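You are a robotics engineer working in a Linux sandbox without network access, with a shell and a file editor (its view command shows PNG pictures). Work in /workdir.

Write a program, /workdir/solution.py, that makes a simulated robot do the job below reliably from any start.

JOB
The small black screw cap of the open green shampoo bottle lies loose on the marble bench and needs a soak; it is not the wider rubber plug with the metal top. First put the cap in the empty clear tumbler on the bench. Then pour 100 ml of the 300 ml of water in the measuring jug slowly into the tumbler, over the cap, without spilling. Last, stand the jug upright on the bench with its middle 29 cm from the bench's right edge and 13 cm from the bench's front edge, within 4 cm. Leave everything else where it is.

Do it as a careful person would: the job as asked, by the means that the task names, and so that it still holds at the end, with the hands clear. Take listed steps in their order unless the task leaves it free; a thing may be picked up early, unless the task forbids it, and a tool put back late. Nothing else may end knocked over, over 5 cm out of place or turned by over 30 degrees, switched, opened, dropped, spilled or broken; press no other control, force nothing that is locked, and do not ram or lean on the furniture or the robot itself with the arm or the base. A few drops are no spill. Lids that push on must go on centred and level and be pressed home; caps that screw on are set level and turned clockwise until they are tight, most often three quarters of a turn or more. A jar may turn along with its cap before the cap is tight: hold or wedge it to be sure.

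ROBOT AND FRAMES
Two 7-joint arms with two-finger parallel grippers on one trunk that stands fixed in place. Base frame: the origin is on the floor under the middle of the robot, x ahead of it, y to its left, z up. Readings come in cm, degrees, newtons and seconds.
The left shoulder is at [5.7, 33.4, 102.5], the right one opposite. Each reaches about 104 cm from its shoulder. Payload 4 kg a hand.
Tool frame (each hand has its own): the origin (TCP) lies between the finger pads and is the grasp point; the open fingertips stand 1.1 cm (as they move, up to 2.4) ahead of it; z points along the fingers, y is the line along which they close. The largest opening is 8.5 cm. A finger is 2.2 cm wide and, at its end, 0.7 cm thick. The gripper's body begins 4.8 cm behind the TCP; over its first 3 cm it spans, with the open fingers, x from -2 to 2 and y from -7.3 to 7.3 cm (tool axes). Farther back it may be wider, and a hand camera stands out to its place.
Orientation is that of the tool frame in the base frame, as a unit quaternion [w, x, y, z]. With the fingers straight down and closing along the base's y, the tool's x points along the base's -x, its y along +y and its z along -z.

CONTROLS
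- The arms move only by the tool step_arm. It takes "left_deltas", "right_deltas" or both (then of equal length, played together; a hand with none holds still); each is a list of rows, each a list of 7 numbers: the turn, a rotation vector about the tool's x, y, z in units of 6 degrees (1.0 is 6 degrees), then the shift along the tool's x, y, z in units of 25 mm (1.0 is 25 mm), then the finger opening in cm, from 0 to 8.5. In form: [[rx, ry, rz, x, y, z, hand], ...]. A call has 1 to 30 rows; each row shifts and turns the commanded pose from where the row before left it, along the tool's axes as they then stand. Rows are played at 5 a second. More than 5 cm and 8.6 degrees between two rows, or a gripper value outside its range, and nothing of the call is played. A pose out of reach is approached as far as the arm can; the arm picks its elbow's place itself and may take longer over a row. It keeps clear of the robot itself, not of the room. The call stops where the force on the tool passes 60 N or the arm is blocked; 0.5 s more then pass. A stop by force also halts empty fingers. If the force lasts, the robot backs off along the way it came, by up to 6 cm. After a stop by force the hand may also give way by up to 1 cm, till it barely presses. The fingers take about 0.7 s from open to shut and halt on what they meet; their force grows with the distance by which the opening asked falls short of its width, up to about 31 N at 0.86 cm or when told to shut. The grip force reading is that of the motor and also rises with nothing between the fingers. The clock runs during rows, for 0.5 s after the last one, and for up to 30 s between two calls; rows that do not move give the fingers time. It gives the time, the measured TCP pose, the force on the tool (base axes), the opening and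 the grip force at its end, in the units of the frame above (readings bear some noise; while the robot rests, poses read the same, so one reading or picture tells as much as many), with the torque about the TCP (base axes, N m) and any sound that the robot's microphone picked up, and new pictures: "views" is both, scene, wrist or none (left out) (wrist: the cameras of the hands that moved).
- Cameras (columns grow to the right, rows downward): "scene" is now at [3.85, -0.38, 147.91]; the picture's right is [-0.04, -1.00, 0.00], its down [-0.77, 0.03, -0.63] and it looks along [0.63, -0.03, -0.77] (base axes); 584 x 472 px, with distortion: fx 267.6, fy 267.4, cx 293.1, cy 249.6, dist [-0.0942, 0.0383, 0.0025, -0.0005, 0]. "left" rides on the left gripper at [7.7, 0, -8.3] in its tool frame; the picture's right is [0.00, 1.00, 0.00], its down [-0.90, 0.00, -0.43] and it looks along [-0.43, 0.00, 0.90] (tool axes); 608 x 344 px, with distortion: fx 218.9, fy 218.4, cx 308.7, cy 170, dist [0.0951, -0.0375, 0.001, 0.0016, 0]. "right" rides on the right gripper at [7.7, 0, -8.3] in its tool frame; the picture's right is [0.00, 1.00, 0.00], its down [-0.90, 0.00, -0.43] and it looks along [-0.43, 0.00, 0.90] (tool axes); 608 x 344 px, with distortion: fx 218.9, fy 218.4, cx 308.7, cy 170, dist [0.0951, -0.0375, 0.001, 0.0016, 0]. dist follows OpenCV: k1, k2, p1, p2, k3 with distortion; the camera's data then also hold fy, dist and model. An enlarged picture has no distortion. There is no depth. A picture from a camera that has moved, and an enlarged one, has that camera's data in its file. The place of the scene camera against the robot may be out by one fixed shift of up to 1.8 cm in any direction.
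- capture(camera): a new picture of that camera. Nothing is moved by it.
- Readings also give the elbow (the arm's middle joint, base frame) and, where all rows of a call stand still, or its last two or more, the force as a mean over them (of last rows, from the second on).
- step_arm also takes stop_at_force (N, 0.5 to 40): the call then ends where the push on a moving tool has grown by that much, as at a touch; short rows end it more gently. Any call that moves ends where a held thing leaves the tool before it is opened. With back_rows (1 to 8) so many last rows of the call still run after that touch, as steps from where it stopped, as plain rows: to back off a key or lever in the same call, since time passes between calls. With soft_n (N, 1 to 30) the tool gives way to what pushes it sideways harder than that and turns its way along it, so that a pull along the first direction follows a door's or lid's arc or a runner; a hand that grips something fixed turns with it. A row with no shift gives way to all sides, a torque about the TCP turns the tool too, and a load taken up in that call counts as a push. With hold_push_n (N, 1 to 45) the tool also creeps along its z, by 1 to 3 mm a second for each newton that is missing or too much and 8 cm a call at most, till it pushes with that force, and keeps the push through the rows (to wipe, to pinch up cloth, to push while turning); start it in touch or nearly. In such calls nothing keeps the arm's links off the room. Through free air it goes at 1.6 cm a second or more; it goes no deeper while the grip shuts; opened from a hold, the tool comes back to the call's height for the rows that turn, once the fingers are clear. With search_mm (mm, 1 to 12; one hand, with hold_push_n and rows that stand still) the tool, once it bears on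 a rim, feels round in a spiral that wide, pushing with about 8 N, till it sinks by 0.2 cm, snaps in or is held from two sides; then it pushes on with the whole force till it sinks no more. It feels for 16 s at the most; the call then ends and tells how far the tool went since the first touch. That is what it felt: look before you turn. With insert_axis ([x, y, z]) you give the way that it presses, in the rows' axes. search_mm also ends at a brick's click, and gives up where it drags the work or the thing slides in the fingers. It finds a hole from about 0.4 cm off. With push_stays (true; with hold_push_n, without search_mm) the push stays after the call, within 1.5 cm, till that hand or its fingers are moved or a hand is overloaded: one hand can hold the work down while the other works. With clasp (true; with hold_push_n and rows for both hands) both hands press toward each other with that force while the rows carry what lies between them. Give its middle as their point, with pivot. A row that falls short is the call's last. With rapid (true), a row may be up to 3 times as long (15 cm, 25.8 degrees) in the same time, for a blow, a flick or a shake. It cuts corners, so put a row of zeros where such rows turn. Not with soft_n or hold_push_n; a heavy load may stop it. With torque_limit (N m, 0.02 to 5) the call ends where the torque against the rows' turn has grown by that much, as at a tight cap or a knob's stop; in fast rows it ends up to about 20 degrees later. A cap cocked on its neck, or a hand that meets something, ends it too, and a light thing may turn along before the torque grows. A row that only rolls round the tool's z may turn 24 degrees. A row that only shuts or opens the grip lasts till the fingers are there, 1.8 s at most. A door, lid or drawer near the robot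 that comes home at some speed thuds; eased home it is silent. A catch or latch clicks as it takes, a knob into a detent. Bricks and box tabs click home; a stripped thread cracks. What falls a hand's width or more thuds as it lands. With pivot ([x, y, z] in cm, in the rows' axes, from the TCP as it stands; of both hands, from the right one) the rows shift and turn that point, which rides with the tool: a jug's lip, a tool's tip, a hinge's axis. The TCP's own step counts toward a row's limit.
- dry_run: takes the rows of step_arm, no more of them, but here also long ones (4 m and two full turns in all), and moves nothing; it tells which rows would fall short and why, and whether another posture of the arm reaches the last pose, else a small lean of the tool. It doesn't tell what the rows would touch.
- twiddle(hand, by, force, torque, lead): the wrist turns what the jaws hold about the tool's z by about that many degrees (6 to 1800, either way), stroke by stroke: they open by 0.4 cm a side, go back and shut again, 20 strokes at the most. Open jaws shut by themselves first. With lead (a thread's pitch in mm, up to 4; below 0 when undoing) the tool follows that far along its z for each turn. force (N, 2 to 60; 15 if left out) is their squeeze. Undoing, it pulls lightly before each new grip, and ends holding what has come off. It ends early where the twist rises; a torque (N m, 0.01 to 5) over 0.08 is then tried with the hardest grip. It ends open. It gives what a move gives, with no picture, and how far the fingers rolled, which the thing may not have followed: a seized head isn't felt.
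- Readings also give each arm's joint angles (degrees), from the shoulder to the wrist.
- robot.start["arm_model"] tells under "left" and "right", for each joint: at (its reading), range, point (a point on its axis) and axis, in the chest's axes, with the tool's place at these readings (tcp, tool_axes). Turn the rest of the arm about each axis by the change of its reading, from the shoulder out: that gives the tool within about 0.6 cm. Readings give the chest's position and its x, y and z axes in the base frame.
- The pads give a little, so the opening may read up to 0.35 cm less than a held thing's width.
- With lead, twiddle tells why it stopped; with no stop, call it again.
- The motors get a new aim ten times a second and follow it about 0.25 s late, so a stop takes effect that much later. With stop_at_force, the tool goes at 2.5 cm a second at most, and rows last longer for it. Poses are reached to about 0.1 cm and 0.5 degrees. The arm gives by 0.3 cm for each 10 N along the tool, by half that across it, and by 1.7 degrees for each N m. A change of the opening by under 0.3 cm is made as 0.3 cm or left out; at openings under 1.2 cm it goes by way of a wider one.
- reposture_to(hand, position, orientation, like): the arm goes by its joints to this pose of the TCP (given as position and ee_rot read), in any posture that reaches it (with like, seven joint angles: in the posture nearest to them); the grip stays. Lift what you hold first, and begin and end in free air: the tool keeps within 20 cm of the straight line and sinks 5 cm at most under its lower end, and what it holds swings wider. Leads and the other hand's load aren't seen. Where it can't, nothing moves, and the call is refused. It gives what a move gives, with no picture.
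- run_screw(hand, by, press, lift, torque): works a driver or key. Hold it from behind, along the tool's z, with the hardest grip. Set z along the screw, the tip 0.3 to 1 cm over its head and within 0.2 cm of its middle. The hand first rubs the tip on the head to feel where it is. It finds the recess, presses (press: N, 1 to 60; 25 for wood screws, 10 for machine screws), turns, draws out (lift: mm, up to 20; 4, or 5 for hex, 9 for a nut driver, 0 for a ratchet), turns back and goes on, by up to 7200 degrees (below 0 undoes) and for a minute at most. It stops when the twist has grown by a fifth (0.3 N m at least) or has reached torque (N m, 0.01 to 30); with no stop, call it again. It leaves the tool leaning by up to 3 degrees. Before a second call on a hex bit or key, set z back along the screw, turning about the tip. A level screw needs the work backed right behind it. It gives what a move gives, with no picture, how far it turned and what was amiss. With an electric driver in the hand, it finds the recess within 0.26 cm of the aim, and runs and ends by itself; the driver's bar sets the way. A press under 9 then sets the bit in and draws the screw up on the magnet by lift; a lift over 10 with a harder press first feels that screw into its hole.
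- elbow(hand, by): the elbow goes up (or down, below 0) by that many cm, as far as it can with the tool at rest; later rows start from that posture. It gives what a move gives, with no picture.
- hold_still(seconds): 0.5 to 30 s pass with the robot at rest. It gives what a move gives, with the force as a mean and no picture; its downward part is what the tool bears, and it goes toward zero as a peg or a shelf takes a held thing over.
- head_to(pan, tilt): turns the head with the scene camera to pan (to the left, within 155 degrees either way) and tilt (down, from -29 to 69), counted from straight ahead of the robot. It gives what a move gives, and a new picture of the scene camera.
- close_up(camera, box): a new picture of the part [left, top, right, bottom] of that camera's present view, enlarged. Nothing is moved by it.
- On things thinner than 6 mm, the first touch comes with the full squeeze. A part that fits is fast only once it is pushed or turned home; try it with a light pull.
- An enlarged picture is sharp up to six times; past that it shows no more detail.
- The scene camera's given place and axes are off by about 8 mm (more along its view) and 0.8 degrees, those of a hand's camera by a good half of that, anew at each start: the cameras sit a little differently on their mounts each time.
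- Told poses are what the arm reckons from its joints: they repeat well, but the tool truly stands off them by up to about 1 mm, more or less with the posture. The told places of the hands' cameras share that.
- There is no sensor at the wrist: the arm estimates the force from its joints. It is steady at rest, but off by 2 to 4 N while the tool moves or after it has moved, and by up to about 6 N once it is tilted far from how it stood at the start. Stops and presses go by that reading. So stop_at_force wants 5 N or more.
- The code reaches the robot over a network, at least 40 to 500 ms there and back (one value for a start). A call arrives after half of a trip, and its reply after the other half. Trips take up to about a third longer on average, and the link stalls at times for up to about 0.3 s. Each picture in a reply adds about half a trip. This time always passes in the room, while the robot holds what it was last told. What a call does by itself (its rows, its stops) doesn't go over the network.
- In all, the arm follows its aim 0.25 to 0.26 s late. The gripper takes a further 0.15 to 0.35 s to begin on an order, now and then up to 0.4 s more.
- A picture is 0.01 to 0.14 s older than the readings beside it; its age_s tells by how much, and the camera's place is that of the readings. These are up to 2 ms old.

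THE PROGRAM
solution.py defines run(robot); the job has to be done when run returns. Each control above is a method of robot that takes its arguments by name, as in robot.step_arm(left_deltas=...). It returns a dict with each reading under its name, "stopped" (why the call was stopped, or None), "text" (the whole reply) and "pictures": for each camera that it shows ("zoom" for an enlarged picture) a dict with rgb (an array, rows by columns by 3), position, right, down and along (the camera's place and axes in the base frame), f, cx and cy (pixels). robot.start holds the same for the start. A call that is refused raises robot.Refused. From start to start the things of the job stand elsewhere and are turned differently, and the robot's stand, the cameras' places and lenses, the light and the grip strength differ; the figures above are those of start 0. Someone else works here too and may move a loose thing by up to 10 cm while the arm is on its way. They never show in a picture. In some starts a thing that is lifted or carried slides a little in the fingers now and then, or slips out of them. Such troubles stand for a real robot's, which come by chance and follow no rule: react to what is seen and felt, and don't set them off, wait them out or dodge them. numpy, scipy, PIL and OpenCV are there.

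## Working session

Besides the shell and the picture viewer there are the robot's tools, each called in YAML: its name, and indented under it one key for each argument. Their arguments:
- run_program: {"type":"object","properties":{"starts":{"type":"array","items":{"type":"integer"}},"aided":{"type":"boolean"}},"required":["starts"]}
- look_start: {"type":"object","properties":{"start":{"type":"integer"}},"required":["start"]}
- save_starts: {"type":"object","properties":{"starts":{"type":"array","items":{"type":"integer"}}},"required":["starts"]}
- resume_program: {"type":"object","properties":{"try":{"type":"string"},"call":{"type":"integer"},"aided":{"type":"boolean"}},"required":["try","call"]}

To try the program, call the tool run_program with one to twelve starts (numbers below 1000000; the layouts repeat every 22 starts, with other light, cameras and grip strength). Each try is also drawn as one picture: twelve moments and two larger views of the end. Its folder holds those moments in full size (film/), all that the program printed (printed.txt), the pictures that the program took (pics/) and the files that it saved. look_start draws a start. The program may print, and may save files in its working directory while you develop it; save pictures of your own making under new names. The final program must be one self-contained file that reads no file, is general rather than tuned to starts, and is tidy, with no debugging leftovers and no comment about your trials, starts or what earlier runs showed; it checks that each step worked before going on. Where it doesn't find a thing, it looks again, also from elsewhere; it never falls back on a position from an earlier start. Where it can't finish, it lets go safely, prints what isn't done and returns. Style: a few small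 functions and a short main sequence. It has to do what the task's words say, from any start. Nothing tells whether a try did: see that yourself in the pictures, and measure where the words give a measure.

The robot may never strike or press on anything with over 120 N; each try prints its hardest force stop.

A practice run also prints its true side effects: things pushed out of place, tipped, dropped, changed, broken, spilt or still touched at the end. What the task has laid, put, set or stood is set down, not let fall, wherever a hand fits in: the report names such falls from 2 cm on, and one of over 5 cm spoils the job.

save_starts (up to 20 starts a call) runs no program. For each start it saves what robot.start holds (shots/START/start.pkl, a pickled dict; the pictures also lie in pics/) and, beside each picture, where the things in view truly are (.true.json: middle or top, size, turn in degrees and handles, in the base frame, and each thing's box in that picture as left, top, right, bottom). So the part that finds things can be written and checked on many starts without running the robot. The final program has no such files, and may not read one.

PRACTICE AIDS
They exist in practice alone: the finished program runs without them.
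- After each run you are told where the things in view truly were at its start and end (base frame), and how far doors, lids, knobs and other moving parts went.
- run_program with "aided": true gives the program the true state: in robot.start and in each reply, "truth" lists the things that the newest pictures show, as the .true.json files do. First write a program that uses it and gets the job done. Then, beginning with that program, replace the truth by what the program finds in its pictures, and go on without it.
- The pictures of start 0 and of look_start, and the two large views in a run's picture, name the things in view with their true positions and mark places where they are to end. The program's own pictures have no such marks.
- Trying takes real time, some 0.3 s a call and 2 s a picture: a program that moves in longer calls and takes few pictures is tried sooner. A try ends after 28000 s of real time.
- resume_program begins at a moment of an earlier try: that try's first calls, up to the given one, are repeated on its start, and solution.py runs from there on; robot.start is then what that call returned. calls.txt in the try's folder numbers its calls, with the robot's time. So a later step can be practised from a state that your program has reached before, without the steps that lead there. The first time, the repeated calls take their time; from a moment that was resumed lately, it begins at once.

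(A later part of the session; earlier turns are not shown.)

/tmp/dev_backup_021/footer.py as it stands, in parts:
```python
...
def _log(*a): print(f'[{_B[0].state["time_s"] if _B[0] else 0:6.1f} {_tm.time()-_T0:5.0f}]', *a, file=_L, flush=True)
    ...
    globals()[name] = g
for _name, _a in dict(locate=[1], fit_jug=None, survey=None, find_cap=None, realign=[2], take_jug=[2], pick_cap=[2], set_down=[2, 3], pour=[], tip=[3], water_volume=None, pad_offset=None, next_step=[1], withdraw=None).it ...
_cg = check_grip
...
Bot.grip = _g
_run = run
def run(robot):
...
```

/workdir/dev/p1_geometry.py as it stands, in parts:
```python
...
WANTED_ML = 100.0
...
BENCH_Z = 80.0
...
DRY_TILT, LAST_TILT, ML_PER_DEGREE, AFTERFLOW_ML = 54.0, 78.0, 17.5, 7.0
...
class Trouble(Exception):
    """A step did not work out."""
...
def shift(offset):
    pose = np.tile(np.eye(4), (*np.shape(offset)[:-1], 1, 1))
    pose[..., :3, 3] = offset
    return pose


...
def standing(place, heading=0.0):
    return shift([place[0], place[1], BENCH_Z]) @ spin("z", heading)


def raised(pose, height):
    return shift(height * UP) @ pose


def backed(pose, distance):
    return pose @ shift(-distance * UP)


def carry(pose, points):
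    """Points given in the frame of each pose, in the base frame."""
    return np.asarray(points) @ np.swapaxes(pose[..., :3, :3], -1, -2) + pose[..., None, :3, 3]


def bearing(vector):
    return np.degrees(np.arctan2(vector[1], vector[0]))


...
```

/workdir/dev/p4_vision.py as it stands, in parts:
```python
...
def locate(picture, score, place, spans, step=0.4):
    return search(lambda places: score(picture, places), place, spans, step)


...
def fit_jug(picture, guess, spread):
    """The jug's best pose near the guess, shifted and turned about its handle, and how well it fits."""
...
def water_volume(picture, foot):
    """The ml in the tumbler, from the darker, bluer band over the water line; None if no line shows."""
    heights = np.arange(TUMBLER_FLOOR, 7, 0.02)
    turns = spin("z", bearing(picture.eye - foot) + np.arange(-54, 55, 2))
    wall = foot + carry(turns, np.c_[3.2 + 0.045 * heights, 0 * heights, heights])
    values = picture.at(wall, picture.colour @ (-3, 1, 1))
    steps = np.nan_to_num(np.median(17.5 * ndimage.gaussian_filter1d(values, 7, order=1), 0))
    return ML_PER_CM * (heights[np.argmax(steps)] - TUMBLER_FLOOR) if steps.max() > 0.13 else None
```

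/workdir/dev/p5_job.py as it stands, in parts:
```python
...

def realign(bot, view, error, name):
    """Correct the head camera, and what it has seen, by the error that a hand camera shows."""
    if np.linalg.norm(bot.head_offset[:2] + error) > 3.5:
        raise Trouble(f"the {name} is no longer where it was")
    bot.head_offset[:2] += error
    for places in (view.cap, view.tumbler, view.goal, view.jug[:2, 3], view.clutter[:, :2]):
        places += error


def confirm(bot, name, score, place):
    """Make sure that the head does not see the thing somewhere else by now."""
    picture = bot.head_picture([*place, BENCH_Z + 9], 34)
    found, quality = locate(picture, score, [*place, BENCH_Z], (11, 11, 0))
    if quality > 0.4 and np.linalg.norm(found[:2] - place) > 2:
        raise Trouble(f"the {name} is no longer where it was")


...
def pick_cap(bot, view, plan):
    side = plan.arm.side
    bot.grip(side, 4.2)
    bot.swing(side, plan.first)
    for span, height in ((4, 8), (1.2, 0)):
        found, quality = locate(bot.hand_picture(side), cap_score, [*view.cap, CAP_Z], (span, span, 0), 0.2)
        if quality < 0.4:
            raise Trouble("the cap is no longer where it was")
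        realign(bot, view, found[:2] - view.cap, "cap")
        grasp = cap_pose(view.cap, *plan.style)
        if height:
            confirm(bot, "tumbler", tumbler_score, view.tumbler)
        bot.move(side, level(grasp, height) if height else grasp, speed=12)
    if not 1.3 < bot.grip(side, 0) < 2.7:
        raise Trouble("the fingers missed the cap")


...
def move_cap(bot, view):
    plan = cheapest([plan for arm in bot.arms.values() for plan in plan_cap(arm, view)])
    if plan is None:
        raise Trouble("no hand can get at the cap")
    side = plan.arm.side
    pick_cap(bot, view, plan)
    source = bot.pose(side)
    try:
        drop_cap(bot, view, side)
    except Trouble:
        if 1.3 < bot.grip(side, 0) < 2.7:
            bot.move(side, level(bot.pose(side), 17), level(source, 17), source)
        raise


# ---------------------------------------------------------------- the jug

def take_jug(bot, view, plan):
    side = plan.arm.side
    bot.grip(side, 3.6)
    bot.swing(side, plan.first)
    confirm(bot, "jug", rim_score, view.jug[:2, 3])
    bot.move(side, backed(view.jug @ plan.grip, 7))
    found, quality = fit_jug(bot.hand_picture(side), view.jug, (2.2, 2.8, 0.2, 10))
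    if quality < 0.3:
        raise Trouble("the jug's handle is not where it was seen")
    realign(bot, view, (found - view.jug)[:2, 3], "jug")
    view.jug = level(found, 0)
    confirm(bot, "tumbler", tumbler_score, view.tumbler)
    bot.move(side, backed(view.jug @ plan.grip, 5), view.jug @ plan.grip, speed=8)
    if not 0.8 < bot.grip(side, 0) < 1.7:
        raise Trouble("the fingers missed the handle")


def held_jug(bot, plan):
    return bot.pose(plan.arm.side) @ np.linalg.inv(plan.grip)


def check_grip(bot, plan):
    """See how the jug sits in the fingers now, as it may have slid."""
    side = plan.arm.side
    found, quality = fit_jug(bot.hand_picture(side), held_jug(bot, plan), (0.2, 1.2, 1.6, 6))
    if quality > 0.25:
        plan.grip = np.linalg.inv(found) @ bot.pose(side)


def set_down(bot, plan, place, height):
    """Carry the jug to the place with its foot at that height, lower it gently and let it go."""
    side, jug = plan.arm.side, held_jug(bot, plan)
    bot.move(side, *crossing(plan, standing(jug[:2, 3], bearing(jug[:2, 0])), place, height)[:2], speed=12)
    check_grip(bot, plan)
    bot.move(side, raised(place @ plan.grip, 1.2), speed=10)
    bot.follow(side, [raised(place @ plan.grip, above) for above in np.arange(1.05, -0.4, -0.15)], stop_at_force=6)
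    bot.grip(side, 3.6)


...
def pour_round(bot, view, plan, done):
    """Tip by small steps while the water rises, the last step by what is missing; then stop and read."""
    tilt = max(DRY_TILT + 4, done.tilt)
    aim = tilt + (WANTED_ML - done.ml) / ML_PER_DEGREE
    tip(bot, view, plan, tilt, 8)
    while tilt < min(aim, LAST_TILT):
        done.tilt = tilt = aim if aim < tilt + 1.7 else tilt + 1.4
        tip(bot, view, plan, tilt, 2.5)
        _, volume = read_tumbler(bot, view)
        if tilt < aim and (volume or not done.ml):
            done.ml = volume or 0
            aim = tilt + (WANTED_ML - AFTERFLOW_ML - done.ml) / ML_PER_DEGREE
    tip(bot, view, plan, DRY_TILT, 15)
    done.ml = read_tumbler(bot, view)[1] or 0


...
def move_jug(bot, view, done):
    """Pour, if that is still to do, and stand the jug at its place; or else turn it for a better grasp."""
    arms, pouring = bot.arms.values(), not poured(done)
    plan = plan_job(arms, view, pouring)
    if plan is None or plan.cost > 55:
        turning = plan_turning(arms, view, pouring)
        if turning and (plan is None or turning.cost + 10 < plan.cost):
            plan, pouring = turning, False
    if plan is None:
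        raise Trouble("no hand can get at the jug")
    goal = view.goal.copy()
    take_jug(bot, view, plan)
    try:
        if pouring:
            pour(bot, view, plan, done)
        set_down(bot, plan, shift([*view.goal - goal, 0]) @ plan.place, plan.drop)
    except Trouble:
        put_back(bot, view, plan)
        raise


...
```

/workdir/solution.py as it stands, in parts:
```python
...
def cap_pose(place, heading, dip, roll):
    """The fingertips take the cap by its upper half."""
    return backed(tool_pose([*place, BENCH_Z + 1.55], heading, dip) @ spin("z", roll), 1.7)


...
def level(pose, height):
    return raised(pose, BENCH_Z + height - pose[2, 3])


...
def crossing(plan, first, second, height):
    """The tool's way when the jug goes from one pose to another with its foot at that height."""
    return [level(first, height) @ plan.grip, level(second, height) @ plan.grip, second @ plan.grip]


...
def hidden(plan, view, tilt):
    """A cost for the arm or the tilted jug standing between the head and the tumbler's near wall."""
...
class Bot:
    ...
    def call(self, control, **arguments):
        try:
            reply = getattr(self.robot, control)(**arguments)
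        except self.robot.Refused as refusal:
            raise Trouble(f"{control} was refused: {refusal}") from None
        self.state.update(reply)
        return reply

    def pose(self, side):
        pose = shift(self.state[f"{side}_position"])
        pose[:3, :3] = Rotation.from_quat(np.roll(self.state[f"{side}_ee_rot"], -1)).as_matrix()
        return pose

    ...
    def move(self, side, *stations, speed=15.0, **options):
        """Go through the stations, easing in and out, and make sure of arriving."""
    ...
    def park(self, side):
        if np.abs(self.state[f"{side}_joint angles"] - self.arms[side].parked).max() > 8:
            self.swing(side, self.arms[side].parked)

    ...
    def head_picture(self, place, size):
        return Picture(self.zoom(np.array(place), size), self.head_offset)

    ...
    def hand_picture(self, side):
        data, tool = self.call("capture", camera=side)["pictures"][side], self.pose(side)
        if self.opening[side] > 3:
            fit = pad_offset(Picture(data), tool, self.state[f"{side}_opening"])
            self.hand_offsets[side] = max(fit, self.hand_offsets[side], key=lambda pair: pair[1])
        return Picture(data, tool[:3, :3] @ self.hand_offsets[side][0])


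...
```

```bash
cd /workdir; python3 - <<'E'
p='dev/p5_job.py'; s=open(p).read()
def rep(a,b):
    global s
    assert s.count(a)==1,(s.count(a),a); s=s.replace(a,b)
rep('''def realign(bot, view, error, name):
    """Correct the head camera, and what it has seen, by the error that a hand camera shows."""
    if np.linalg.norm(bot.head_offset[:2] + error) > 3.5:
        raise Trouble(f"the {name} is no longer where it was")
''','''def realign(bot, view, error):
    """Correct the head camera, and what it has seen, by the error that a hand camera shows."""
''')
rep('''def confirm(bot, name, score, place):
    """Make sure that the head does not see the thing somewhere else by now."""
    picture = bot.head_picture([*place, BENCH_Z + 9], 34)
    found, quality = locate(picture, score, [*place, BENCH_Z], (11, 11, 0))
    if quality > 0.4 and np.linalg.norm(found[:2] - place) > 2:
        raise Trouble(f"the {name} is no longer where it was")
''','''def displacement(bot, score, place):
    """How far from the place the head sees a vessel now; zero if it is hidden."""
    picture = bot.head_picture([*place, BENCH_Z + 9], 34)
    found, quality = locate(picture, score, [*place, BENCH_Z], (11, 11, 0))
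    return found[:2] - place if quality > 0.33 else np.zeros(2)


def confirm_tumbler(bot, view):
    if np.linalg.norm(displacement(bot, tumbler_score, view.tumbler)) > 1.5:
        raise Trouble("the tumbler has moved")


def confirm_vessels(bot, view):
    confirm_tumbler(bot, view)
    if np.linalg.norm(displacement(bot, rim_score, view.jug[:2, 3])) > 1.5:
        raise Trouble("the jug has moved")
''')
rep('''        if quality < 0.4:
            raise Trouble("the cap is no longer where it was")
        realign(bot, view, found[:2] - view.cap, "cap")
        grasp = cap_pose(view.cap, *plan.style)
        if height:
            confirm(bot, "tumbler", tumbler_score, view.tumbler)
''','''        error = found[:2] - view.cap
        if quality < 0.4 or np.linalg.norm(bot.head_offset[:2] + error) > 4.5:
            raise Trouble("the cap has moved")
        realign(bot, view, error)
        confirm_vessels(bot, view)
        grasp = cap_pose(view.cap, *plan.style)
''')
rep('''            bot.move(side, level(bot.pose(side), 17), level(source, 17), source)
        raise
''','''            bot.move(side, level(bot.pose(side), 17), level(source, 17), source)
        raise
    bot.park(side)
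    realign(bot, view, -displacement(bot, tumbler_score, view.tumbler))
''')
rep('''    confirm(bot, "jug", rim_score, view.jug[:2, 3])
    bot.move(side, backed(view.jug @ plan.grip, 7))
    found, quality = fit_jug(bot.hand_picture(side), view.jug, (2.2, 2.8, 0.2, 10))
    if quality < 0.3:
        raise Trouble("the jug's handle is not where it was seen")
    realign(bot, view, (found - view.jug)[:2, 3], "jug")
    view.jug = level(found, 0)
    confirm(bot, "tumbler", tumbler_score, view.tumbler)
''','''    confirm_vessels(bot, view)
    bot.move(side, backed(view.jug @ plan.grip, 7))
    confirm_vessels(bot, view)
    found, quality = fit_jug(bot.hand_picture(side), view.jug, (1, 1.3, 0.2, 0.3, 0.3, 5))
    error = (found - view.jug)[:2, 3]
    if quality < 0.35 or np.linalg.norm(error) > 3:
        raise Trouble("the jug's handle is not where it was seen")
    view.jug, plan.place = upright(found), shift([*error, 0]) @ plan.place
''')
rep('''held_jug(bot, plan), (0.2, 1.2, 1.6, 6))
    if quality > 0.25:''','''held_jug(bot, plan), (0.15, 0.7, 0.7, 1.5, 1.5, 4))
    if quality > 0.3:''')
rep('''    side, jug = plan.arm.side, held_jug(bot, plan)
    bot.move(side, *crossing(plan, standing(jug[:2, 3], bearing(jug[:2, 0])), place, height)[:2], speed=12)
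''','''    side = plan.arm.side
    bot.move(side, *crossing(plan, upright(held_jug(bot, plan)), place, height)[:2], speed=12)
''')
rep('''    done.ml = read_tumbler(bot, view)[1] or 0
''','''    done.ml = read_tumbler(bot, view)[1] or (WANTED_ML if done.ml else 0)
''')
rep('''    check_grip(bot, plan)
    try:
        tip(bot, view, plan, DRY_TILT, 14)''','''    check_grip(bot, plan)
    confirm_tumbler(bot, view)
    try:
        tip(bot, view, plan, DRY_TILT, 14)''')
rep('''    goal = view.goal.copy()
''','')
rep('''shift([*view.goal - goal, 0]) @ plan.place, plan.drop)''','''plan.place, plan.drop)''')
open(p,'w').write(s)
p='dev/p1_geometry.py'; s=open(p).read()
rep('''def raised(pose''','''def upright(pose):
    return standing(pose[:2, 3], bearing(pose[:2, 0]))


def raised(pose''')
open(p,'w').write(s)
p='dev/p4_vision.py'; s=open(p).read()
rep('steps.max() > 0.13','steps.max() > 0.12')
open(p,'w').write(s)
p='dev/footer.py'; s=open(p).read()
s=s[:s.index('_run = run')]+'''_FAULT = None
if _os.path.exists('/tmp/faults/list'):
    for _i, _f in enumerate(open('/tmp/faults/list').read().split()):
        try: _os.mkdir(f'/tmp/faults/{_i}'); _FAULT = _f; break
        except FileExistsError: pass
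_once = set()
def _first(tag):
    if _FAULT != tag or tag in _once: return False
    _once.add(tag); _log('INJECT', tag); return True
_dc = drop_cap
def drop_cap(bot, view, side):
    if _first('drophigh'):
        p = bot.pose(side); bot.move(side, level(p, 17)); bot.call('step_arm', **{f'{side}_deltas': [[0, 0, 0, 0, 0, 0, 3.0]]}); bot.call('hold_still', seconds=1); raise Trouble('injected drop')
    if _first('droplow'):
        p = bot.pose(side); bot.move(side, raised(p, 5)); bot.call('step_arm', **{f'{side}_deltas': [[0, 0, 0, 0, 0, 0, 3.0]]}); bot.call('hold_still', seconds=1); raise Trouble('injected drop')
    if _first('capback'):
        bot.move(side, level(bot.pose(side), 17)); raise Trouble('injected put back')
    return _dc(bot, view, side)
_vp = viewpoints; _vn = [0]
def viewpoints(bot, panorama):
    _vn[0] += 1
    g = _vp(bot, panorama)
    if (_FAULT, _vn[0]) in (('blindcap', 3), ('blindtumbler', 1), ('blindjug', 5)): _log('INJECT', _FAULT); next(g)
    yield from g
_rt = read_tumbler
def read_tumbler(bot, view):
    r = _rt(bot, view)
    if (r[1] or 0) > 40 and _first('midpour'): raise Trouble('injected mid pour')
    return r
_tip = tip
def tip(bot, view, plan, tilt, rate):
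    def shot():
        if _FAULT == 'cal':
            bot.call('hold_still', seconds=5); bot.head_picture(carry(held_jug(bot, plan), [[0, 0, 7]])[0], 20); _log(_n[0], 'CAL')
    if rate == 14: _tip(bot, view, plan, 0.01, 14) if _FAULT == 'cal' else None; shot()
    _tip(bot, view, plan, tilt, rate)
    if tilt == 0: shot()
_run = run
def run(robot):
    _log('FAULT', _FAULT, _os.getcwd()); _run(robot); _log('END')
    if robot.start.get('truth'): robot.head_to(pan=150, tilt=-20)
'''
s=s.replace('realign=[2], ','realign=[2], confirm_tumbler=None, ')
open(p,'w').write(s)
E
./build.sh; rm -rf /tmp/faults; mkdir /tmp/faults; echo "cal cal cal cal cal drophigh droplow capback blindcap blindtumbler blindjug midpour" > /tmp/faults/list; python3 -m pyflakes solution.py 2>/dev/null | head
```

```text
1117 ../solution.py
```

run_program:
  starts: [177,178,180,181,182,183,184,186,187,191,193,196]
  aided: true

```text
start 177: the program ran to its end; ended at 219 s after 106 calls; force stops 0; side effects: none; picture: runs/022_start177/film.png
truly, at the start (base frame, cm): lid middle [72.0, 24.0, 80.8], turned -90.0 degrees; tumbler middle [75.2, 13.0, 84.6], turned 171.0 degrees; measuring jug middle [70.4, -3.2, 87.3], turned -32.0 degrees; shampoo miniature middle [65.1, 30.6, 82.7], turned -101.0 degrees
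truly, at the end (base frame, cm): lid middle [75.9, 14.3, 83.3], turned -35.0 degrees; tumbler middle [75.2, 13.0, 84.6], turned 171.0 degrees; measuring jug middle [73.7, -31.3, 87.3], turned -82.0 degrees; front strip top [72.8, -2.7, 80.0], turned -90.0 degrees; bathroom door middle [27.5, 82.1, 100.4], turned to 0.0 degrees (shut 0.0, open 88.0)
truly, parts that move: bathroom door turns from 0 (shut) to 88 (open) degrees: 0 at the start, 0 to 0 on the way, 0 at the end; door knob turns from 0 (shut) to 60 (open) degrees: -0 at the start, -0 to -0 on the way, -0 at the end; spray trigger turns from 0 (shut) to 20 (open) degrees: -0 at the start, -0 to -0 on the way, -0 at the end; empty soap box flap turns from 0 (shut) to 88 (open) degrees: 62 at the start, 62 to 62 on the way, 62 at the end; shower cap box flap turns from 0 (shut) to 88 (open) degrees: 0 at the start, 0 to 0 on the way, 0 at the end; soap box flap turns from 0 (shut) to 88 (open) degrees: 0 at the start, 0 to 0 on the way, 0 at the end
Trouble: no hand can get at the jug.
Trouble: no hand can get at the jug.
Trouble: no hand can get at the jug.
Trouble: no hand can get at the jug.
The cap is in the tumbler.
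103 ml have been poured.
The jug stands at its place.

start 178: the program ran to its end; ended at 162 s after 88 calls; force stops 0; side effects: none; picture: runs/022_start178/film.png
truly, at the start (base frame, cm): lid middle [77.0, 29.0, 80.8], turned -90.0 degrees; tumbler middle [69.9, 11.7, 84.6], turned -95.0 degrees; measuring jug middle [89.0, -10.2, 87.3], turned -94.0 degrees; front strip top [77.8, 2.3, 80.0], turned -90.0 degrees; bathroom door middle [32.5, 87.1, 100.4], turned to 0.0 degrees (shut 0.0, open 88.0)
truly, at the end (base frame, cm): lid middle [69.8, 11.5, 83.8], turned -103.0 degrees; tumbler middle [69.9, 11.7, 84.6], turned -95.0 degrees; measuring jug middle [78.9, -26.2, 87.3], turned -61.0 degrees; front strip top [77.8, 2.3, 80.0], turned -90.0 degrees; bathroom door middle [32.5, 87.1, 100.4], turned to 0.0 degrees (shut 0.0, open 88.0)
truly, parts that move: bathroom door turns from 0 (shut) to 88 (open) degrees: 0 at the start, 0 to 0 on the way, 0 at the end; spray trigger turns from 0 (shut) to 20 (open) degrees: -0 at the start, -0 to -0 on the way, -0 at the end; empty soap box flap turns from 0 (shut) to 88 (open) degrees: 62 at the start, 62 to 62 on the way, 62 at the end; shower cap box flap turns from 0 (shut) to 88 (open) degrees: 0 at the start, 0 to 0 on the way, 0 at the end; soap box flap turns from 0 (shut) to 88 (open) degrees: 0 at the start, 0 to 0 on the way, 0 at the end
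The cap is in the tumbler.
109 ml have been poured.
The jug stands at its place.

start 180: the program ran to its end; ended at 173 s after 90 calls; force stops 0; side effects: none; picture: runs/022_start180/film.png
truly, at the start (base frame, cm): lid middle [72.0, 24.0, 80.8], turned -90.0 degrees; tumbler middle [72.2, 10.8, 84.6], turned 113.0 degrees; measuring jug middle [66.6, -9.1, 87.3], turned 69.0 degrees; front strip top [72.8, -2.8, 80.0], turned -90.0 degrees
truly, at the end (base frame, cm): tumbler middle [72.2, 10.8, 84.6], turned 113.0 degrees; measuring jug middle [73.8, -29.4, 87.3], turned 42.0 degrees; front strip top [72.8, -2.8, 80.0], turned -90.0 degrees; bathroom door middle [27.5, 82.1, 100.4], turned to 0.0 degrees (shut 0.0, open 88.0)
truly, parts that move: bathroom door turns from 0 (shut) to 88 (open) degrees: 0 at the start, 0 to 0 on the way, 0 at the end; door knob turns from 0 (shut) to 60 (open) degrees: -0 at the start, -0 to -0 on the way, -0 at the end; spray trigger turns from 0 (shut) to 20 (open) degrees: -0 at the start, -0 to -0 on the way, -0 at the end; empty soap box flap turns from 0 (shut) to 88 (open) degrees: 62 at the start, 62 to 62 on the way, 62 at the end; shower cap box flap turns from 0 (shut) to 88 (open) degrees: 0 at the start, 0 to 0 on the way, 0 at the end; soap box flap turns from 0 (shut) to 88 (open) degrees: 0 at the start, 0 to 0 on the way, 0 at the end
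The cap is in the tumbler.
94 ml have been poured.
The jug stands at its place.

start 181: the program ran to its end; ended at 197 s after 90 calls; force stops 0; side effects: none; picture: runs/022_start181/film.png
truly, at the start (base frame, cm): lid middle [72.0, 34.0, 80.8], turned -90.0 degrees; tumbler middle [68.6, 17.8, 84.6], turned 6.0 degrees; measuring jug middle [79.6, -7.2, 87.3], turned -56.0 degrees; front strip top [72.8, 7.2, 80.0], turned -90.0 degrees; bathroom door middle [27.5, 92.1, 100.4], turned to 0.0 degrees (shut 0.0, open 88.0)
truly, at the end (base frame, cm): lid middle [68.9, 17.6, 83.4], turned -97.0 degrees; tumbler middle [68.6, 17.8, 84.6], turned 6.0 degrees; measuring jug middle [73.7, -22.0, 87.3], turned -35.0 degrees; front strip top [72.8, 7.2, 80.0], turned -90.0 degrees; bathroom door middle [27.5, 92.1, 100.4], turned to 0.0 degrees (shut 0.0, open 88.0)
truly, parts that move: bathroom door turns from 0 (shut) to 88 (open) degrees: 0 at the start, 0 to 0 on the way, 0 at the end; spray trigger turns from 0 (shut) to 20 (open) degrees: -0 at the start, -0 to -0 on the way, -0 at the end; empty soap box flap turns from 0 (shut) to 88 (open) degrees: 62 at the start, 62 to 62 on the way, 62 at the end; shower cap box flap turns from 0 (shut) to 88 (open) degrees: 0 at the start, 0 to 0 on the way, 0 at the end; soap box flap turns from 0 (shut) to 88 (open) degrees: 0 at the start, 0 to 0 on the way, 0 at the end
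The cap is in the tumbler.
98 ml have been poured.
The jug stands at its place.

start 182: the program ran to its end; ended at 282 s after 135 calls; force stops 0; side effects: none; picture: runs/022_start182/film.png
truly, at the start (base frame, cm): lid middle [72.0, 24.0, 80.8], turned -90.0 degrees; tumbler middle [65.7, 2.9, 84.6], turned 132.0 degrees; measuring jug middle [76.9, -16.6, 87.3], turned -120.0 degrees; front strip top [72.8, -2.8, 80.0], turned -90.0 degrees; bathroom door middle [27.5, 82.1, 100.4], turned to 0.0 degrees (shut 0.0, open 88.0); door knob middle [57.4, 81.5, 98.5], turned to -0.0 degrees (shut 0.0, open 60.0)
truly, at the end (base frame, cm): lid middle [65.9, 3.6, 83.7], turned -105.0 degrees; tumbler middle [65.7, 2.9, 84.6], turned 132.0 degrees; measuring jug middle [73.8, -31.1, 87.3], turned -43.0 degrees; front strip top [72.8, -2.8, 80.0], turned -90.0 degrees; bathroom door middle [27.5, 82.1, 100.4], turned to 0.0 degrees (shut 0.0, open 88.0)
truly, parts that move: bathroom door turns from 0 (shut) to 88 (open) degrees: 0 at the start, 0 to 0 on the way, 0 at the end; door knob turns from 0 (shut) to 60 (open) degrees: -0 at the start, -0 to -0 on the way, -0 at the end; spray trigger turns from 0 (shut) to 20 (open) degrees: -0 at the start, -0 to -0 on the way, -0 at the end; empty soap box flap turns from 0 (shut) to 88 (open) degrees: 62 at the start, 62 to 62 on the way, 62 at the end; shower cap box flap turns from 0 (shut) to 88 (open) degrees: 0 at the start, 0 to 0 on the way, 0 at the end; soap box flap turns from 0 (shut) to 88 (open) degrees: 0 at the start, 0 to 0 on the way, 0 at the end
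Trouble: injected drop.
Trouble: the left hand did not arrive: it fell short.
Trouble: step_arm was refused: row 1 steps farther than a row can; nothing moved.
The cap is in the tumbler.
105 ml have been poured.
The jug stands at its place.

start 183: the program ran to its end; ended at 173 s after 87 calls; force stops 0; side effects: none; picture: runs/022_start183/film.png
truly, at the start (base frame, cm): lid middle [82.0, 24.0, 80.8], turned -90.0 degrees; tumbler middle [78.6, 11.8, 84.6], turned -61.0 degrees; measuring jug middle [78.0, -15.4, 87.3], turned -103.0 degrees; front strip top [82.8, -2.8, 80.0], turned -90.0 degrees; bathroom door middle [37.5, 82.1, 100.4], turned to 0.0 degrees (shut 0.0, open 88.0)
truly, at the end (base frame, cm): lid middle [79.6, 11.7, 83.3], turned -81.0 degrees; tumbler middle [78.6, 11.8, 84.6], turned -61.0 degrees; measuring jug middle [83.6, -31.9, 87.3], turned -79.0 degrees; front strip top [82.8, -2.8, 80.0], turned -90.0 degrees; bathroom door middle [37.5, 82.1, 100.4], turned to 0.0 degrees (shut 0.0, open 88.0)
truly, parts that move: bathroom door turns from 0 (shut) to 88 (open) degrees: 0 at the start, 0 to 0 on the way, 0 at the end; spray trigger turns from 0 (shut) to 20 (open) degrees: -0 at the start, -0 to -0 on the way, -0 at the end; empty soap box flap turns from 0 (shut) to 88 (open) degrees: 62 at the start, 62 to 62 on the way, 62 at the end; shower cap box flap turns from 0 (shut) to 88 (open) degrees: 0 at the start, 0 to 0 on the way, 0 at the end; soap box flap turns from 0 (shut) to 88 (open) degrees: 0 at the start, 0 to 0 on the way, 0 at the end
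Trouble: reposture_to was refused: it found no way there; nothing moved.
The cap is in the tumbler.
95 ml have been poured.
The jug stands at its place.

start 184: the program ran to its end; ended at 318 s after 130 calls; force stops 0; side effects: none; picture: runs/022_start184/film.png
truly, at the start (base frame, cm): lid middle [77.0, 29.0, 80.8], turned -90.0 degrees; tumbler middle [73.1, 6.5, 84.6], turned -161.0 degrees; measuring jug middle [77.6, -14.4, 87.3], turned -164.0 degrees; front strip top [77.8, 2.2, 80.0], turned -90.0 degrees; bathroom door middle [32.5, 87.1, 100.4], turned to 0.0 degrees (shut 0.0, open 88.0); door knob middle [62.4, 86.5, 98.5], turned to -0.0 degrees (shut 0.0, open 60.0)
truly, at the end (base frame, cm): tumbler middle [73.1, 6.5, 84.6], turned -161.0 degrees; measuring jug middle [78.8, -24.9, 87.3], turned 59.0 degrees; front strip top [77.8, 2.2, 80.0], turned -90.0 degrees; bathroom door middle [32.5, 87.1, 100.4], turned to 0.0 degrees (shut 0.0, open 88.0)
truly, parts that move: bathroom door turns from 0 (shut) to 88 (open) degrees: 0 at the start, 0 to 0 on the way, 0 at the end; door knob turns from 0 (shut) to 60 (open) degrees: -0 at the start, -0 to -0 on the way, -0 at the end; spray trigger turns from 0 (shut) to 20 (open) degrees: -0 at the start, -0 to -0 on the way, -0 at the end; empty soap box flap turns from 0 (shut) to 88 (open) degrees: 62 at the start, 62 to 62 on the way, 62 at the end; shower cap box flap turns from 0 (shut) to 88 (open) degrees: 0 at the start, 0 to 0 on the way, 0 at the end; soap box flap turns from 0 (shut) to 88 (open) degrees: 0 at the start, 0 to 0 on the way, 0 at the end
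Trouble: injected put back.
The cap is in the tumbler.
100 ml have been poured.
The jug stands at its place.

start 186: the program ran to its end; ended at 167 s after 81 calls; force stops 0; side effects: none; picture: runs/022_start186/film.png
truly, at the start (base frame, cm): lid middle [77.0, 29.0, 80.8], turned -90.0 degrees; tumbler middle [82.0, 18.7, 84.6], turned -158.0 degrees; measuring jug middle [70.6, -0.6, 87.3], turned -90.0 degrees; front strip top [77.8, 2.2, 80.0], turned -90.0 degrees; bathroom door middle [32.5, 87.1, 100.4], turned to 0.0 degrees (shut 0.0, open 88.0)
truly, at the end (base frame, cm): lid middle [77.0, 18.3, 80.8], turned 61.0 degrees; tumbler middle [82.0, 18.7, 84.6], turned -158.0 degrees; measuring jug middle [70.6, -0.6, 87.3], turned -90.0 degrees; front strip top [77.8, 2.2, 80.0], turned -90.0 degrees; bathroom door middle [32.5, 87.1, 100.4], turned to 0.0 degrees (shut 0.0, open 88.0)
truly, parts that move: bathroom door turns from 0 (shut) to 88 (open) degrees: 0 at the start, 0 to 0 on the way, 0 at the end; spray trigger turns from 0 (shut) to 20 (open) degrees: -0 at the start, -0 to -0 on the way, -0 at the end
Trouble: injected drop.
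Trouble: no hand can get at the cap.
Trouble: no hand can get at the cap.
Trouble: no hand can get at the cap.
Trouble: no hand can get at the cap.
Trouble: no hand can get at the cap.
Trouble: no hand can get at the cap.
Trouble: no hand can get at the cap.
Trouble: no hand can get at the cap.
Trouble: no hand can get at the cap.
Trouble: no hand can get at the cap.
Trouble: no hand can get at the cap.
NOT DONE: the cap is not in the tumbler.
NOT DONE: 0 ml have been poured.
NOT DONE: the jug is not at its place.

start 187: the program ran to its end; ended at 286 s after 146 calls; force stops 0; side effects: none; picture: runs/022_start187/film.png
truly, at the start (base frame, cm): lid middle [82.0, 29.0, 80.8], turned -90.0 degrees; tumbler middle [82.1, 17.5, 84.6], turned 6.0 degrees; measuring jug middle [90.4, -6.0, 87.3], turned 102.0 degrees; front strip top [82.8, 2.2, 80.0], turned -90.0 degrees; bathroom door middle [37.5, 87.1, 100.4], turned to 0.0 degrees (shut 0.0, open 88.0)
truly, at the end (base frame, cm): tumbler middle [82.1, 17.5, 84.6], turned 6.0 degrees; measuring jug middle [83.3, -23.3, 87.3], turned 63.0 degrees; front strip top [82.8, 2.2, 80.0], turned -90.0 degrees; bathroom door middle [37.5, 87.1, 100.4], turned to 0.0 degrees (shut 0.0, open 88.0)
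truly, parts that move: bathroom door turns from 0 (shut) to 88 (open) degrees: 0 at the start, 0 to 0 on the way, 0 at the end; spray trigger turns from 0 (shut) to 20 (open) degrees: -0 at the start, -0 to -0 on the way, -0 at the end; empty soap box flap turns from 0 (shut) to 88 (open) degrees: 62 at the start, 62 to 62 on the way, 62 at the end; shower cap box flap turns from 0 (shut) to 88 (open) degrees: 0 at the start, 0 to 0 on the way, 0 at the end; soap box flap turns from 0 (shut) to 88 (open) degrees: 0 at the start, 0 to 0 on the way, 0 at the end
Trouble: the tumbler is not seen from above.
Trouble: the left hand did not arrive: it fell short.
Trouble: injected mid pour.
The cap is in the tumbler.
103 ml have been poured.
The jug stands at its place.

start 191: the program ran to its end; ended at 178 s after 97 calls; force stops 0; side effects: none; picture: runs/022_start191/film.png
truly, at the start (base frame, cm): lid middle [77.0, 34.0, 80.8], turned -90.0 degrees; tumbler middle [74.8, 44.3, 84.6], turned 37.0 degrees; measuring jug middle [83.5, -7.2, 87.3], turned -161.0 degrees; front strip top [77.8, 7.2, 80.0], turned -90.0 degrees
truly, at the end (base frame, cm): tumbler middle [74.8, 44.3, 84.6], turned 37.0 degrees; measuring jug middle [77.4, -19.3, 87.3], turned -176.0 degrees; front strip top [77.8, 7.2, 80.0], turned -90.0 degrees; bathroom door middle [32.5, 92.1, 100.4], turned to 0.0 degrees (shut 0.0, open 88.0)
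truly, parts that move: bathroom door turns from 0 (shut) to 88 (open) degrees: 0 at the start, 0 to 0 on the way, 0 at the end; spray trigger turns from 0 (shut) to 20 (open) degrees: -0 at the start, -0 to -0 on the way, -0 at the end; empty soap box flap turns from 0 (shut) to 88 (open) degrees: 62 at the start, 62 to 62 on the way, 62 at the end; shower cap box flap turns from 0 (shut) to 88 (open) degrees: 0 at the start, 0 to 0 on the way, 0 at the end; soap box flap turns from 0 (shut) to 88 (open) degrees: 0 at the start, 0 to 0 on the way, 0 at the end
The cap is in the tumbler.
102 ml have been poured.
The jug stands at its place.

start 193: the program ran to its end; ended at 165 s after 89 calls; force stops 0; side effects: none; picture: runs/022_start193/film.png
truly, at the start (base frame, cm): lid middle [72.0, 24.0, 80.8], turned -90.0 degrees; tumbler middle [77.9, 14.2, 84.6], turned -102.0 degrees; measuring jug middle [70.3, -10.2, 87.3], turned -57.0 degrees; front strip top [72.8, -2.7, 80.0], turned -90.0 degrees
truly, at the end (base frame, cm): lid middle [77.6, 15.9, 83.6], turned -95.0 degrees; tumbler middle [77.9, 14.2, 84.6], turned -102.0 degrees; measuring jug middle [73.3, -30.7, 87.3], turned -58.0 degrees; front strip top [72.8, -2.7, 80.0], turned -90.0 degrees; bathroom door middle [27.5, 82.1, 100.4], turned to 0.0 degrees (shut 0.0, open 88.0)
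truly, parts that move: bathroom door turns from 0 (shut) to 88 (open) degrees: 0 at the start, 0 to 0 on the way, 0 at the end; door knob turns from 0 (shut) to 60 (open) degrees: -0 at the start, -0 to -0 on the way, -0 at the end; spray trigger turns from 0 (shut) to 20 (open) degrees: -0 at the start, -0 to -0 on the way, -0 at the end; empty soap box flap turns from 0 (shut) to 88 (open) degrees: 62 at the start, 62 to 62 on the way, 62 at the end; shower cap box flap turns from 0 (shut) to 88 (open) degrees: 0 at the start, 0 to 0 on the way, 0 at the end; soap box flap turns from 0 (shut) to 88 (open) degrees: 0 at the start, 0 to 0 on the way, 0 at the end
The cap is in the tumbler.
104 ml have been poured.
The jug stands at its place.

start 196: the program ran to its end; ended at 219 s after 94 calls; force stops 0; side effects: none; picture: runs/022_start196/film.png
truly, at the start (base frame, cm): lid middle [72.0, 34.0, 80.8], turned -90.0 degrees; tumbler middle [65.8, 14.4, 84.6], turned -95.0 degrees; measuring jug middle [67.8, -10.0, 87.3], turned -108.0 degrees; front strip top [72.8, 7.2, 80.0], turned -90.0 degrees; bathroom door middle [27.5, 92.1, 100.4], turned to 0.0 degrees (shut 0.0, open 88.0)
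truly, at the end (base frame, cm): lid middle [64.2, 12.9, 83.3], turned -120.0 degrees; tumbler middle [65.8, 14.4, 84.6], turned -95.0 degrees; measuring jug middle [74.2, -20.0, 87.3], turned -39.0 degrees; front strip top [72.8, 7.2, 80.0], turned -90.0 degrees; bathroom door middle [27.5, 92.1, 100.4], turned to 0.0 degrees (shut 0.0, open 88.0); shampoo miniature middle [63.1, 52.4, 82.7], turned -61.0 degrees
truly, parts that move: bathroom door turns from 0 (shut) to 88 (open) degrees: 0 at the start, 0 to 0 on the way, 0 at the end; spray trigger turns from 0 (shut) to 20 (open) degrees: -0 at the start, -0 to -0 on the way, -0 at the end; empty soap box flap turns from 0 (shut) to 88 (open) degrees: 62 at the start, 62 to 62 on the way, 62 at the end; shower cap box flap turns from 0 (shut) to 88 (open) degrees: 0 at the start, 0 to 0 on the way, 0 at the end; soap box flap turns from 0 (shut) to 88 (open) degrees: 0 at the start, 0 to 0 on the way, 0 at the end
The cap is in the tumbler.
97 ml have been poured.
The jug stands at its place.
```

```bash
cd /workdir; grep -h FAULT runs/022_*/log.txt | cut -c1-90; for s in 177 183; do echo == $s; grep -E "survey|TROUBLE|> take|> pick|INJECT|STOP|realign" runs/022_start$s/log.txt | cut -c1-200; done; echo == 182;  grep -vE "withdraw|water|tip |rim_score" runs/022_start182/log.txt | cut -c1-200 | head -60
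```

```text
[   0.0     0] FAULT cal /workdir/runs/022_start177
[   0.0     0] FAULT cal /workdir/runs/022_start178
[   0.0     0] FAULT cal /workdir/runs/022_start180
[   0.0     0] FAULT cal /workdir/runs/022_start181
[   0.0     0] FAULT drophigh /workdir/runs/022_start182
[   0.0     0] FAULT cal /workdir/runs/022_start183
[   0.0     0] FAULT capback /workdir/runs/022_start184
[   0.0     0] FAULT droplow /workdir/runs/022_start186
[   0.0     0] FAULT midpour /workdir/runs/022_start187
[   0.0     0] FAULT blindtumbler /workdir/runs/022_start191
[   0.0     0] FAULT blindcap /workdir/runs/022_start193
[   0.0     0] FAULT blindjug /workdir/runs/022_start196
== 177
[  17.7    49] 7 survey () -> (tumbler=[74.68 11.4 ] goal=[ 72.71 -31.3 ] jug=[67.67 -3.11 80.  ]@-104)
[  17.7    51] 7 > pick_cap (cost=13.69 style=(-34.78, 86, 0) side=left)
[  32.9    61] 10 realign ([0.4  2.18]) -> None
[  37.6    75] 14 realign ([ 0.16 -0.33]) -> None
[  58.4   121] 25 realign ([ 0.09 -0.13]) -> None
[  60.0   160] 30 survey () -> (tumbler=[75.31 13.11] goal=[ 73.33 -29.59] jug=[68.33 -1.41 80.  ]@-107)
[  60.0   165] 30 next_step TROUBLE no hand can get at the jug
[  71.6   209] 35 survey () -> (tumbler=[75.33 13.12] goal=[ 73.33 -29.59] jug=[68.31 -1.41 80.  ]@-106)
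[  71.6   211] 35 next_step TROUBLE no hand can get at the jug
[  84.0   238] 40 survey () -> (tumbler=[75.33 13.12] goal=[ 73.33 -29.59] jug=[68.33 -1.41 80.  ]@-106)
[  84.0   241] 40 next_step TROUBLE no hand can get at the jug
[  96.3   263] 45 survey () -> (tumbler=[75.33 13.11] goal=[ 73.33 -29.57] jug=[68.33 -1.41 80.  ]@-107)
[  96.3   266] 45 next_step TROUBLE no hand can get at the jug
[ 107.3   298] 50 survey () -> (tumbler=[75.32 13.11] goal=[ 73.33 -29.59] jug=[68.33 -1.41 80.  ]@156)
[ 107.3   302] 50 > take_jug (cost=34.70 lift=7.50 heading=120 drop=7.50 side=right gdip=14.00 place=[ 73.12 -28.41  80.  ]@100)
[ 195.5   794] STOP 97 step_arm stopped in row 10 (right hand): the force on the tool changed by as much as was asked; the commanded pose now lies on the row's line, as far along as the tool got
[ 208.7   828] 105 survey () -> (tumbler=[75.33 13.13] goal=[ 73.33 -29.59] jug=[ 72.98 -28.    80.  ]@99)
== 183
[  16.8    46] 7 survey () -> (tumbler=[77.61 13.08] goal=[ 82.71 -29.26] jug=[ 77.81 -11.66  80.  ]@88)
[  16.8    47] 7 > pick_cap (cost=17.10 style=(-31.25, 70, 30) side=left)
[  29.9    57] 10 realign ([ 1.38 -1.44]) -> None
[  34.7    69] 14 realign ([-0.09  0.27]) -> None
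[  53.4   106] 25 realign ([-0.22 -0.18]) -> None
[  54.9   153] 30 survey () -> (tumbler=[78.68 11.73] goal=[ 83.73 -30.61] jug=[ 78.9 -13.   80. ]@88)
[  54.9   159] 30 > take_jug (cost=14.56 lift=3 heading=120 drop=3 side=right gdip=3.00 place=[ 83.52 -29.43  80.  ]@100)
[ 148.3   688] STOP 77 step_arm stopped in row 10 (right hand): the force on the tool changed by as much as was asked; the commanded pose now lies on the row's line, as far along as the tool got
[ 152.8   694] 79 withdraw TROUBLE reposture_to was refused: it found no way there; nothing moved
[ 162.4   721] 85 survey () -> (tumbler=[78.67 11.73] goal=[ 83.73 -30.61] jug=[ 83.69 -29.51  80.  ]@104)
== 182
[   0.0     0] FAULT drophigh /workdir/runs/022_start182
[  17.6    33] 6 locate (tumbler_score) -> ([64.87  3.2  80.  ], 0.9795986)
[  17.6    34] 6 locate (tumbler_score) -> ([65.24  3.22 79.62], 0.9833024)
[  17.6    47] 7 locate (tumbler_score) -> ([65.51  3.22 80.  ], 0.98299414)
[  17.6    47] 7 survey () -> (tumbler=[65.51  3.22] goal=[ 73.2  -29.57] jug=[ 77.76 -13.88  80.  ]@60)
[  17.6    48] 7 locate (cap_score) -> ([71.38 24.14 80.85], 0.9054271)
[  17.6    48] 7 locate (cap_score) -> ([67.11  4.11 81.95], 0.012490649)
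[  17.6    48] 7 find_cap () -> [71.38 24.14]
[  17.6    49] 7 > pick_cap (cost=4.65 style=(-8.03, 86, 0) side=left)
[  28.0    53] 8 grip left 4.2 4.23 [1.7, -0.9, 0.5]
[  31.2    60] 10 pad_offset () -> ([-0.59 -0.17  0.72], 0.6616681)
[  31.2    60] 10 locate (cap_score) -> ([72.38 24.03 80.85], 0.8011457)
[  31.2    60] 10 realign ([ 1.   -0.11]) -> None
[  31.2    64] 11 locate (tumbler_score) -> ([66.51  3.11 80.  ], 0.9900117)
[  31.2    64] 11 confirm_tumbler () -> None
[  36.0    73] 14 pad_offset () -> ([-0.64 -0.2   1.  ], 0.6908259)
[  36.0    73] 14 locate (cap_score) -> ([72.62 24.17 80.85], 0.7292912)
[  36.0    73] 14 realign ([0.24 0.13]) -> None
[  36.0    76] 15 locate (tumbler_score) -> ([66.76  3.24 80.  ], 0.9895149)
[  36.0    76] 15 confirm_tumbler () -> None
[  41.4    83] 18 grip left 0 2.04 [1.2, -1.6, 0.2]
[  41.4    83] INJECT drophigh
[  48.2    94] 22 grip left 0 0.0 [0.7, 0.7, 0.2]
[  48.2    94] 22 next_step TROUBLE injected drop
[  49.6    95] 23 grip left 3.2 3.2 [0.7, 0.7, 0.3]
[  57.2   126] 29 locate (tumbler_score) -> ([66.73  3.23 80.  ], 0.974322)
[  57.2   130] 29 locate (tumbler_score) -> ([66.58  3.23 80.16], 0.97533864)
[  57.2   151] 30 locate (tumbler_score) -> ([66.73  3.26 80.  ], 0.9744089)
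[  57.2   154] 30 survey () -> (tumbler=[66.73  3.26] goal=[ 74.44 -29.57] jug=[ 78.98 -13.88  80.  ]@60)
[  57.2   155] 30 locate (cap_score) -> ([72.62 24.23 80.85], 0.898327)
[  57.2   155] 30 locate (cap_score) -> ([68.78  2.54 81.95], 0.02639004)
[  57.2   155] 30 find_cap () -> [72.62 24.23]
[  57.2   156] 30 > pick_cap (cost=4.85 style=(-7.81, 86, 0) side=left)
[  69.9   159] 31 grip left 4.2 4.2 [1.2, -0.2, 0.7]
[  73.3   165] 33 pad_offset () -> ([-0.52 -0.17  0.61], 0.7112241)
[  73.3   165] 33 locate (cap_score) -> ([72.36 24.21 80.85], 0.8146511)
[  73.3   165] 33 realign ([-0.27 -0.02]) -> None
[  73.3   167] 34 locate (tumbler_score) -> ([66.47  3.23 80.  ], 0.98852295)
[  73.3   167] 34 confirm_tumbler () -> None
[  78.3   174] 37 pad_offset () -> ([-0.5  -0.16  0.57], 0.69990677)
[  78.3   174] 37 locate (cap_score) -> ([72.73 24.26 80.85], 0.72969794)
[  78.3   174] 37 realign ([0.38 0.04]) -> None
[  78.3   176] 38 locate (tumbler_score) -> ([66.84  3.28 80.  ], 0.98969346)
[  78.3   176] 38 confirm_tumbler () -> None
[  84.1   181] 41 grip left 0 2.04 [0.6, -0.1, 2.2]
[  88.9   191] 43 locate (tumbler_score) -> ([65.96  2.83 80.  ], 0.41701427)
[  93.6   197] 45 grip left 2.7 2.75 [1.8, 0.7, 0.8]
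[  99.6   206] 48 locate (tumbler_score) -> ([66.84  3.28 80.  ], 0.9884295)
[  99.6   206] 48 realign ([-0.89 -0.44]) -> None
[  99.6   206] 48 next_step (ml=0.00 tilt=0.00) -> None
[ 101.2   216] 52 locate (tumbler_score) -> ([65.97  2.83 80.  ], 0.9733766)
[ 101.2   217] 52 locate (tumbler_score) -> ([65.77  2.83 80.18], 0.9752989)
[ 101.2   231] 53 locate (tumbler_score) -> ([65.94  2.83 80.  ], 0.97369605)
[ 101.2   234] 53 survey () -> (tumbler=[65.94  2.83] goal=[ 73.67 -29.99] jug=[ 78.21 -14.29  80.  ]@59)
[ 101.2   235] 53 locate (cap_score) -> ([66.78  3.37 80.85], 0.71456826)
[ 101.2   235] 53 locate (cap_score) -> ([66.43  3.5  81.95], 0.7249475)
[ 101.2   235] 53 find_cap () -> None
[ 101.2   242] 53 > take_jug (cost=16.68 lift=3 heading=135 drop=3 side=right gdip=3.00 place=[ 73.07 -28.95  80.  ]@120)
[ 115.5   248] 54 grip right 3.6 3.64 [1.7, 1.4, 0.8]
[ 125.4   261] 56 locate (tumbler_score) -> ([65.99  2.88 80.  ], 0.6670298)
```

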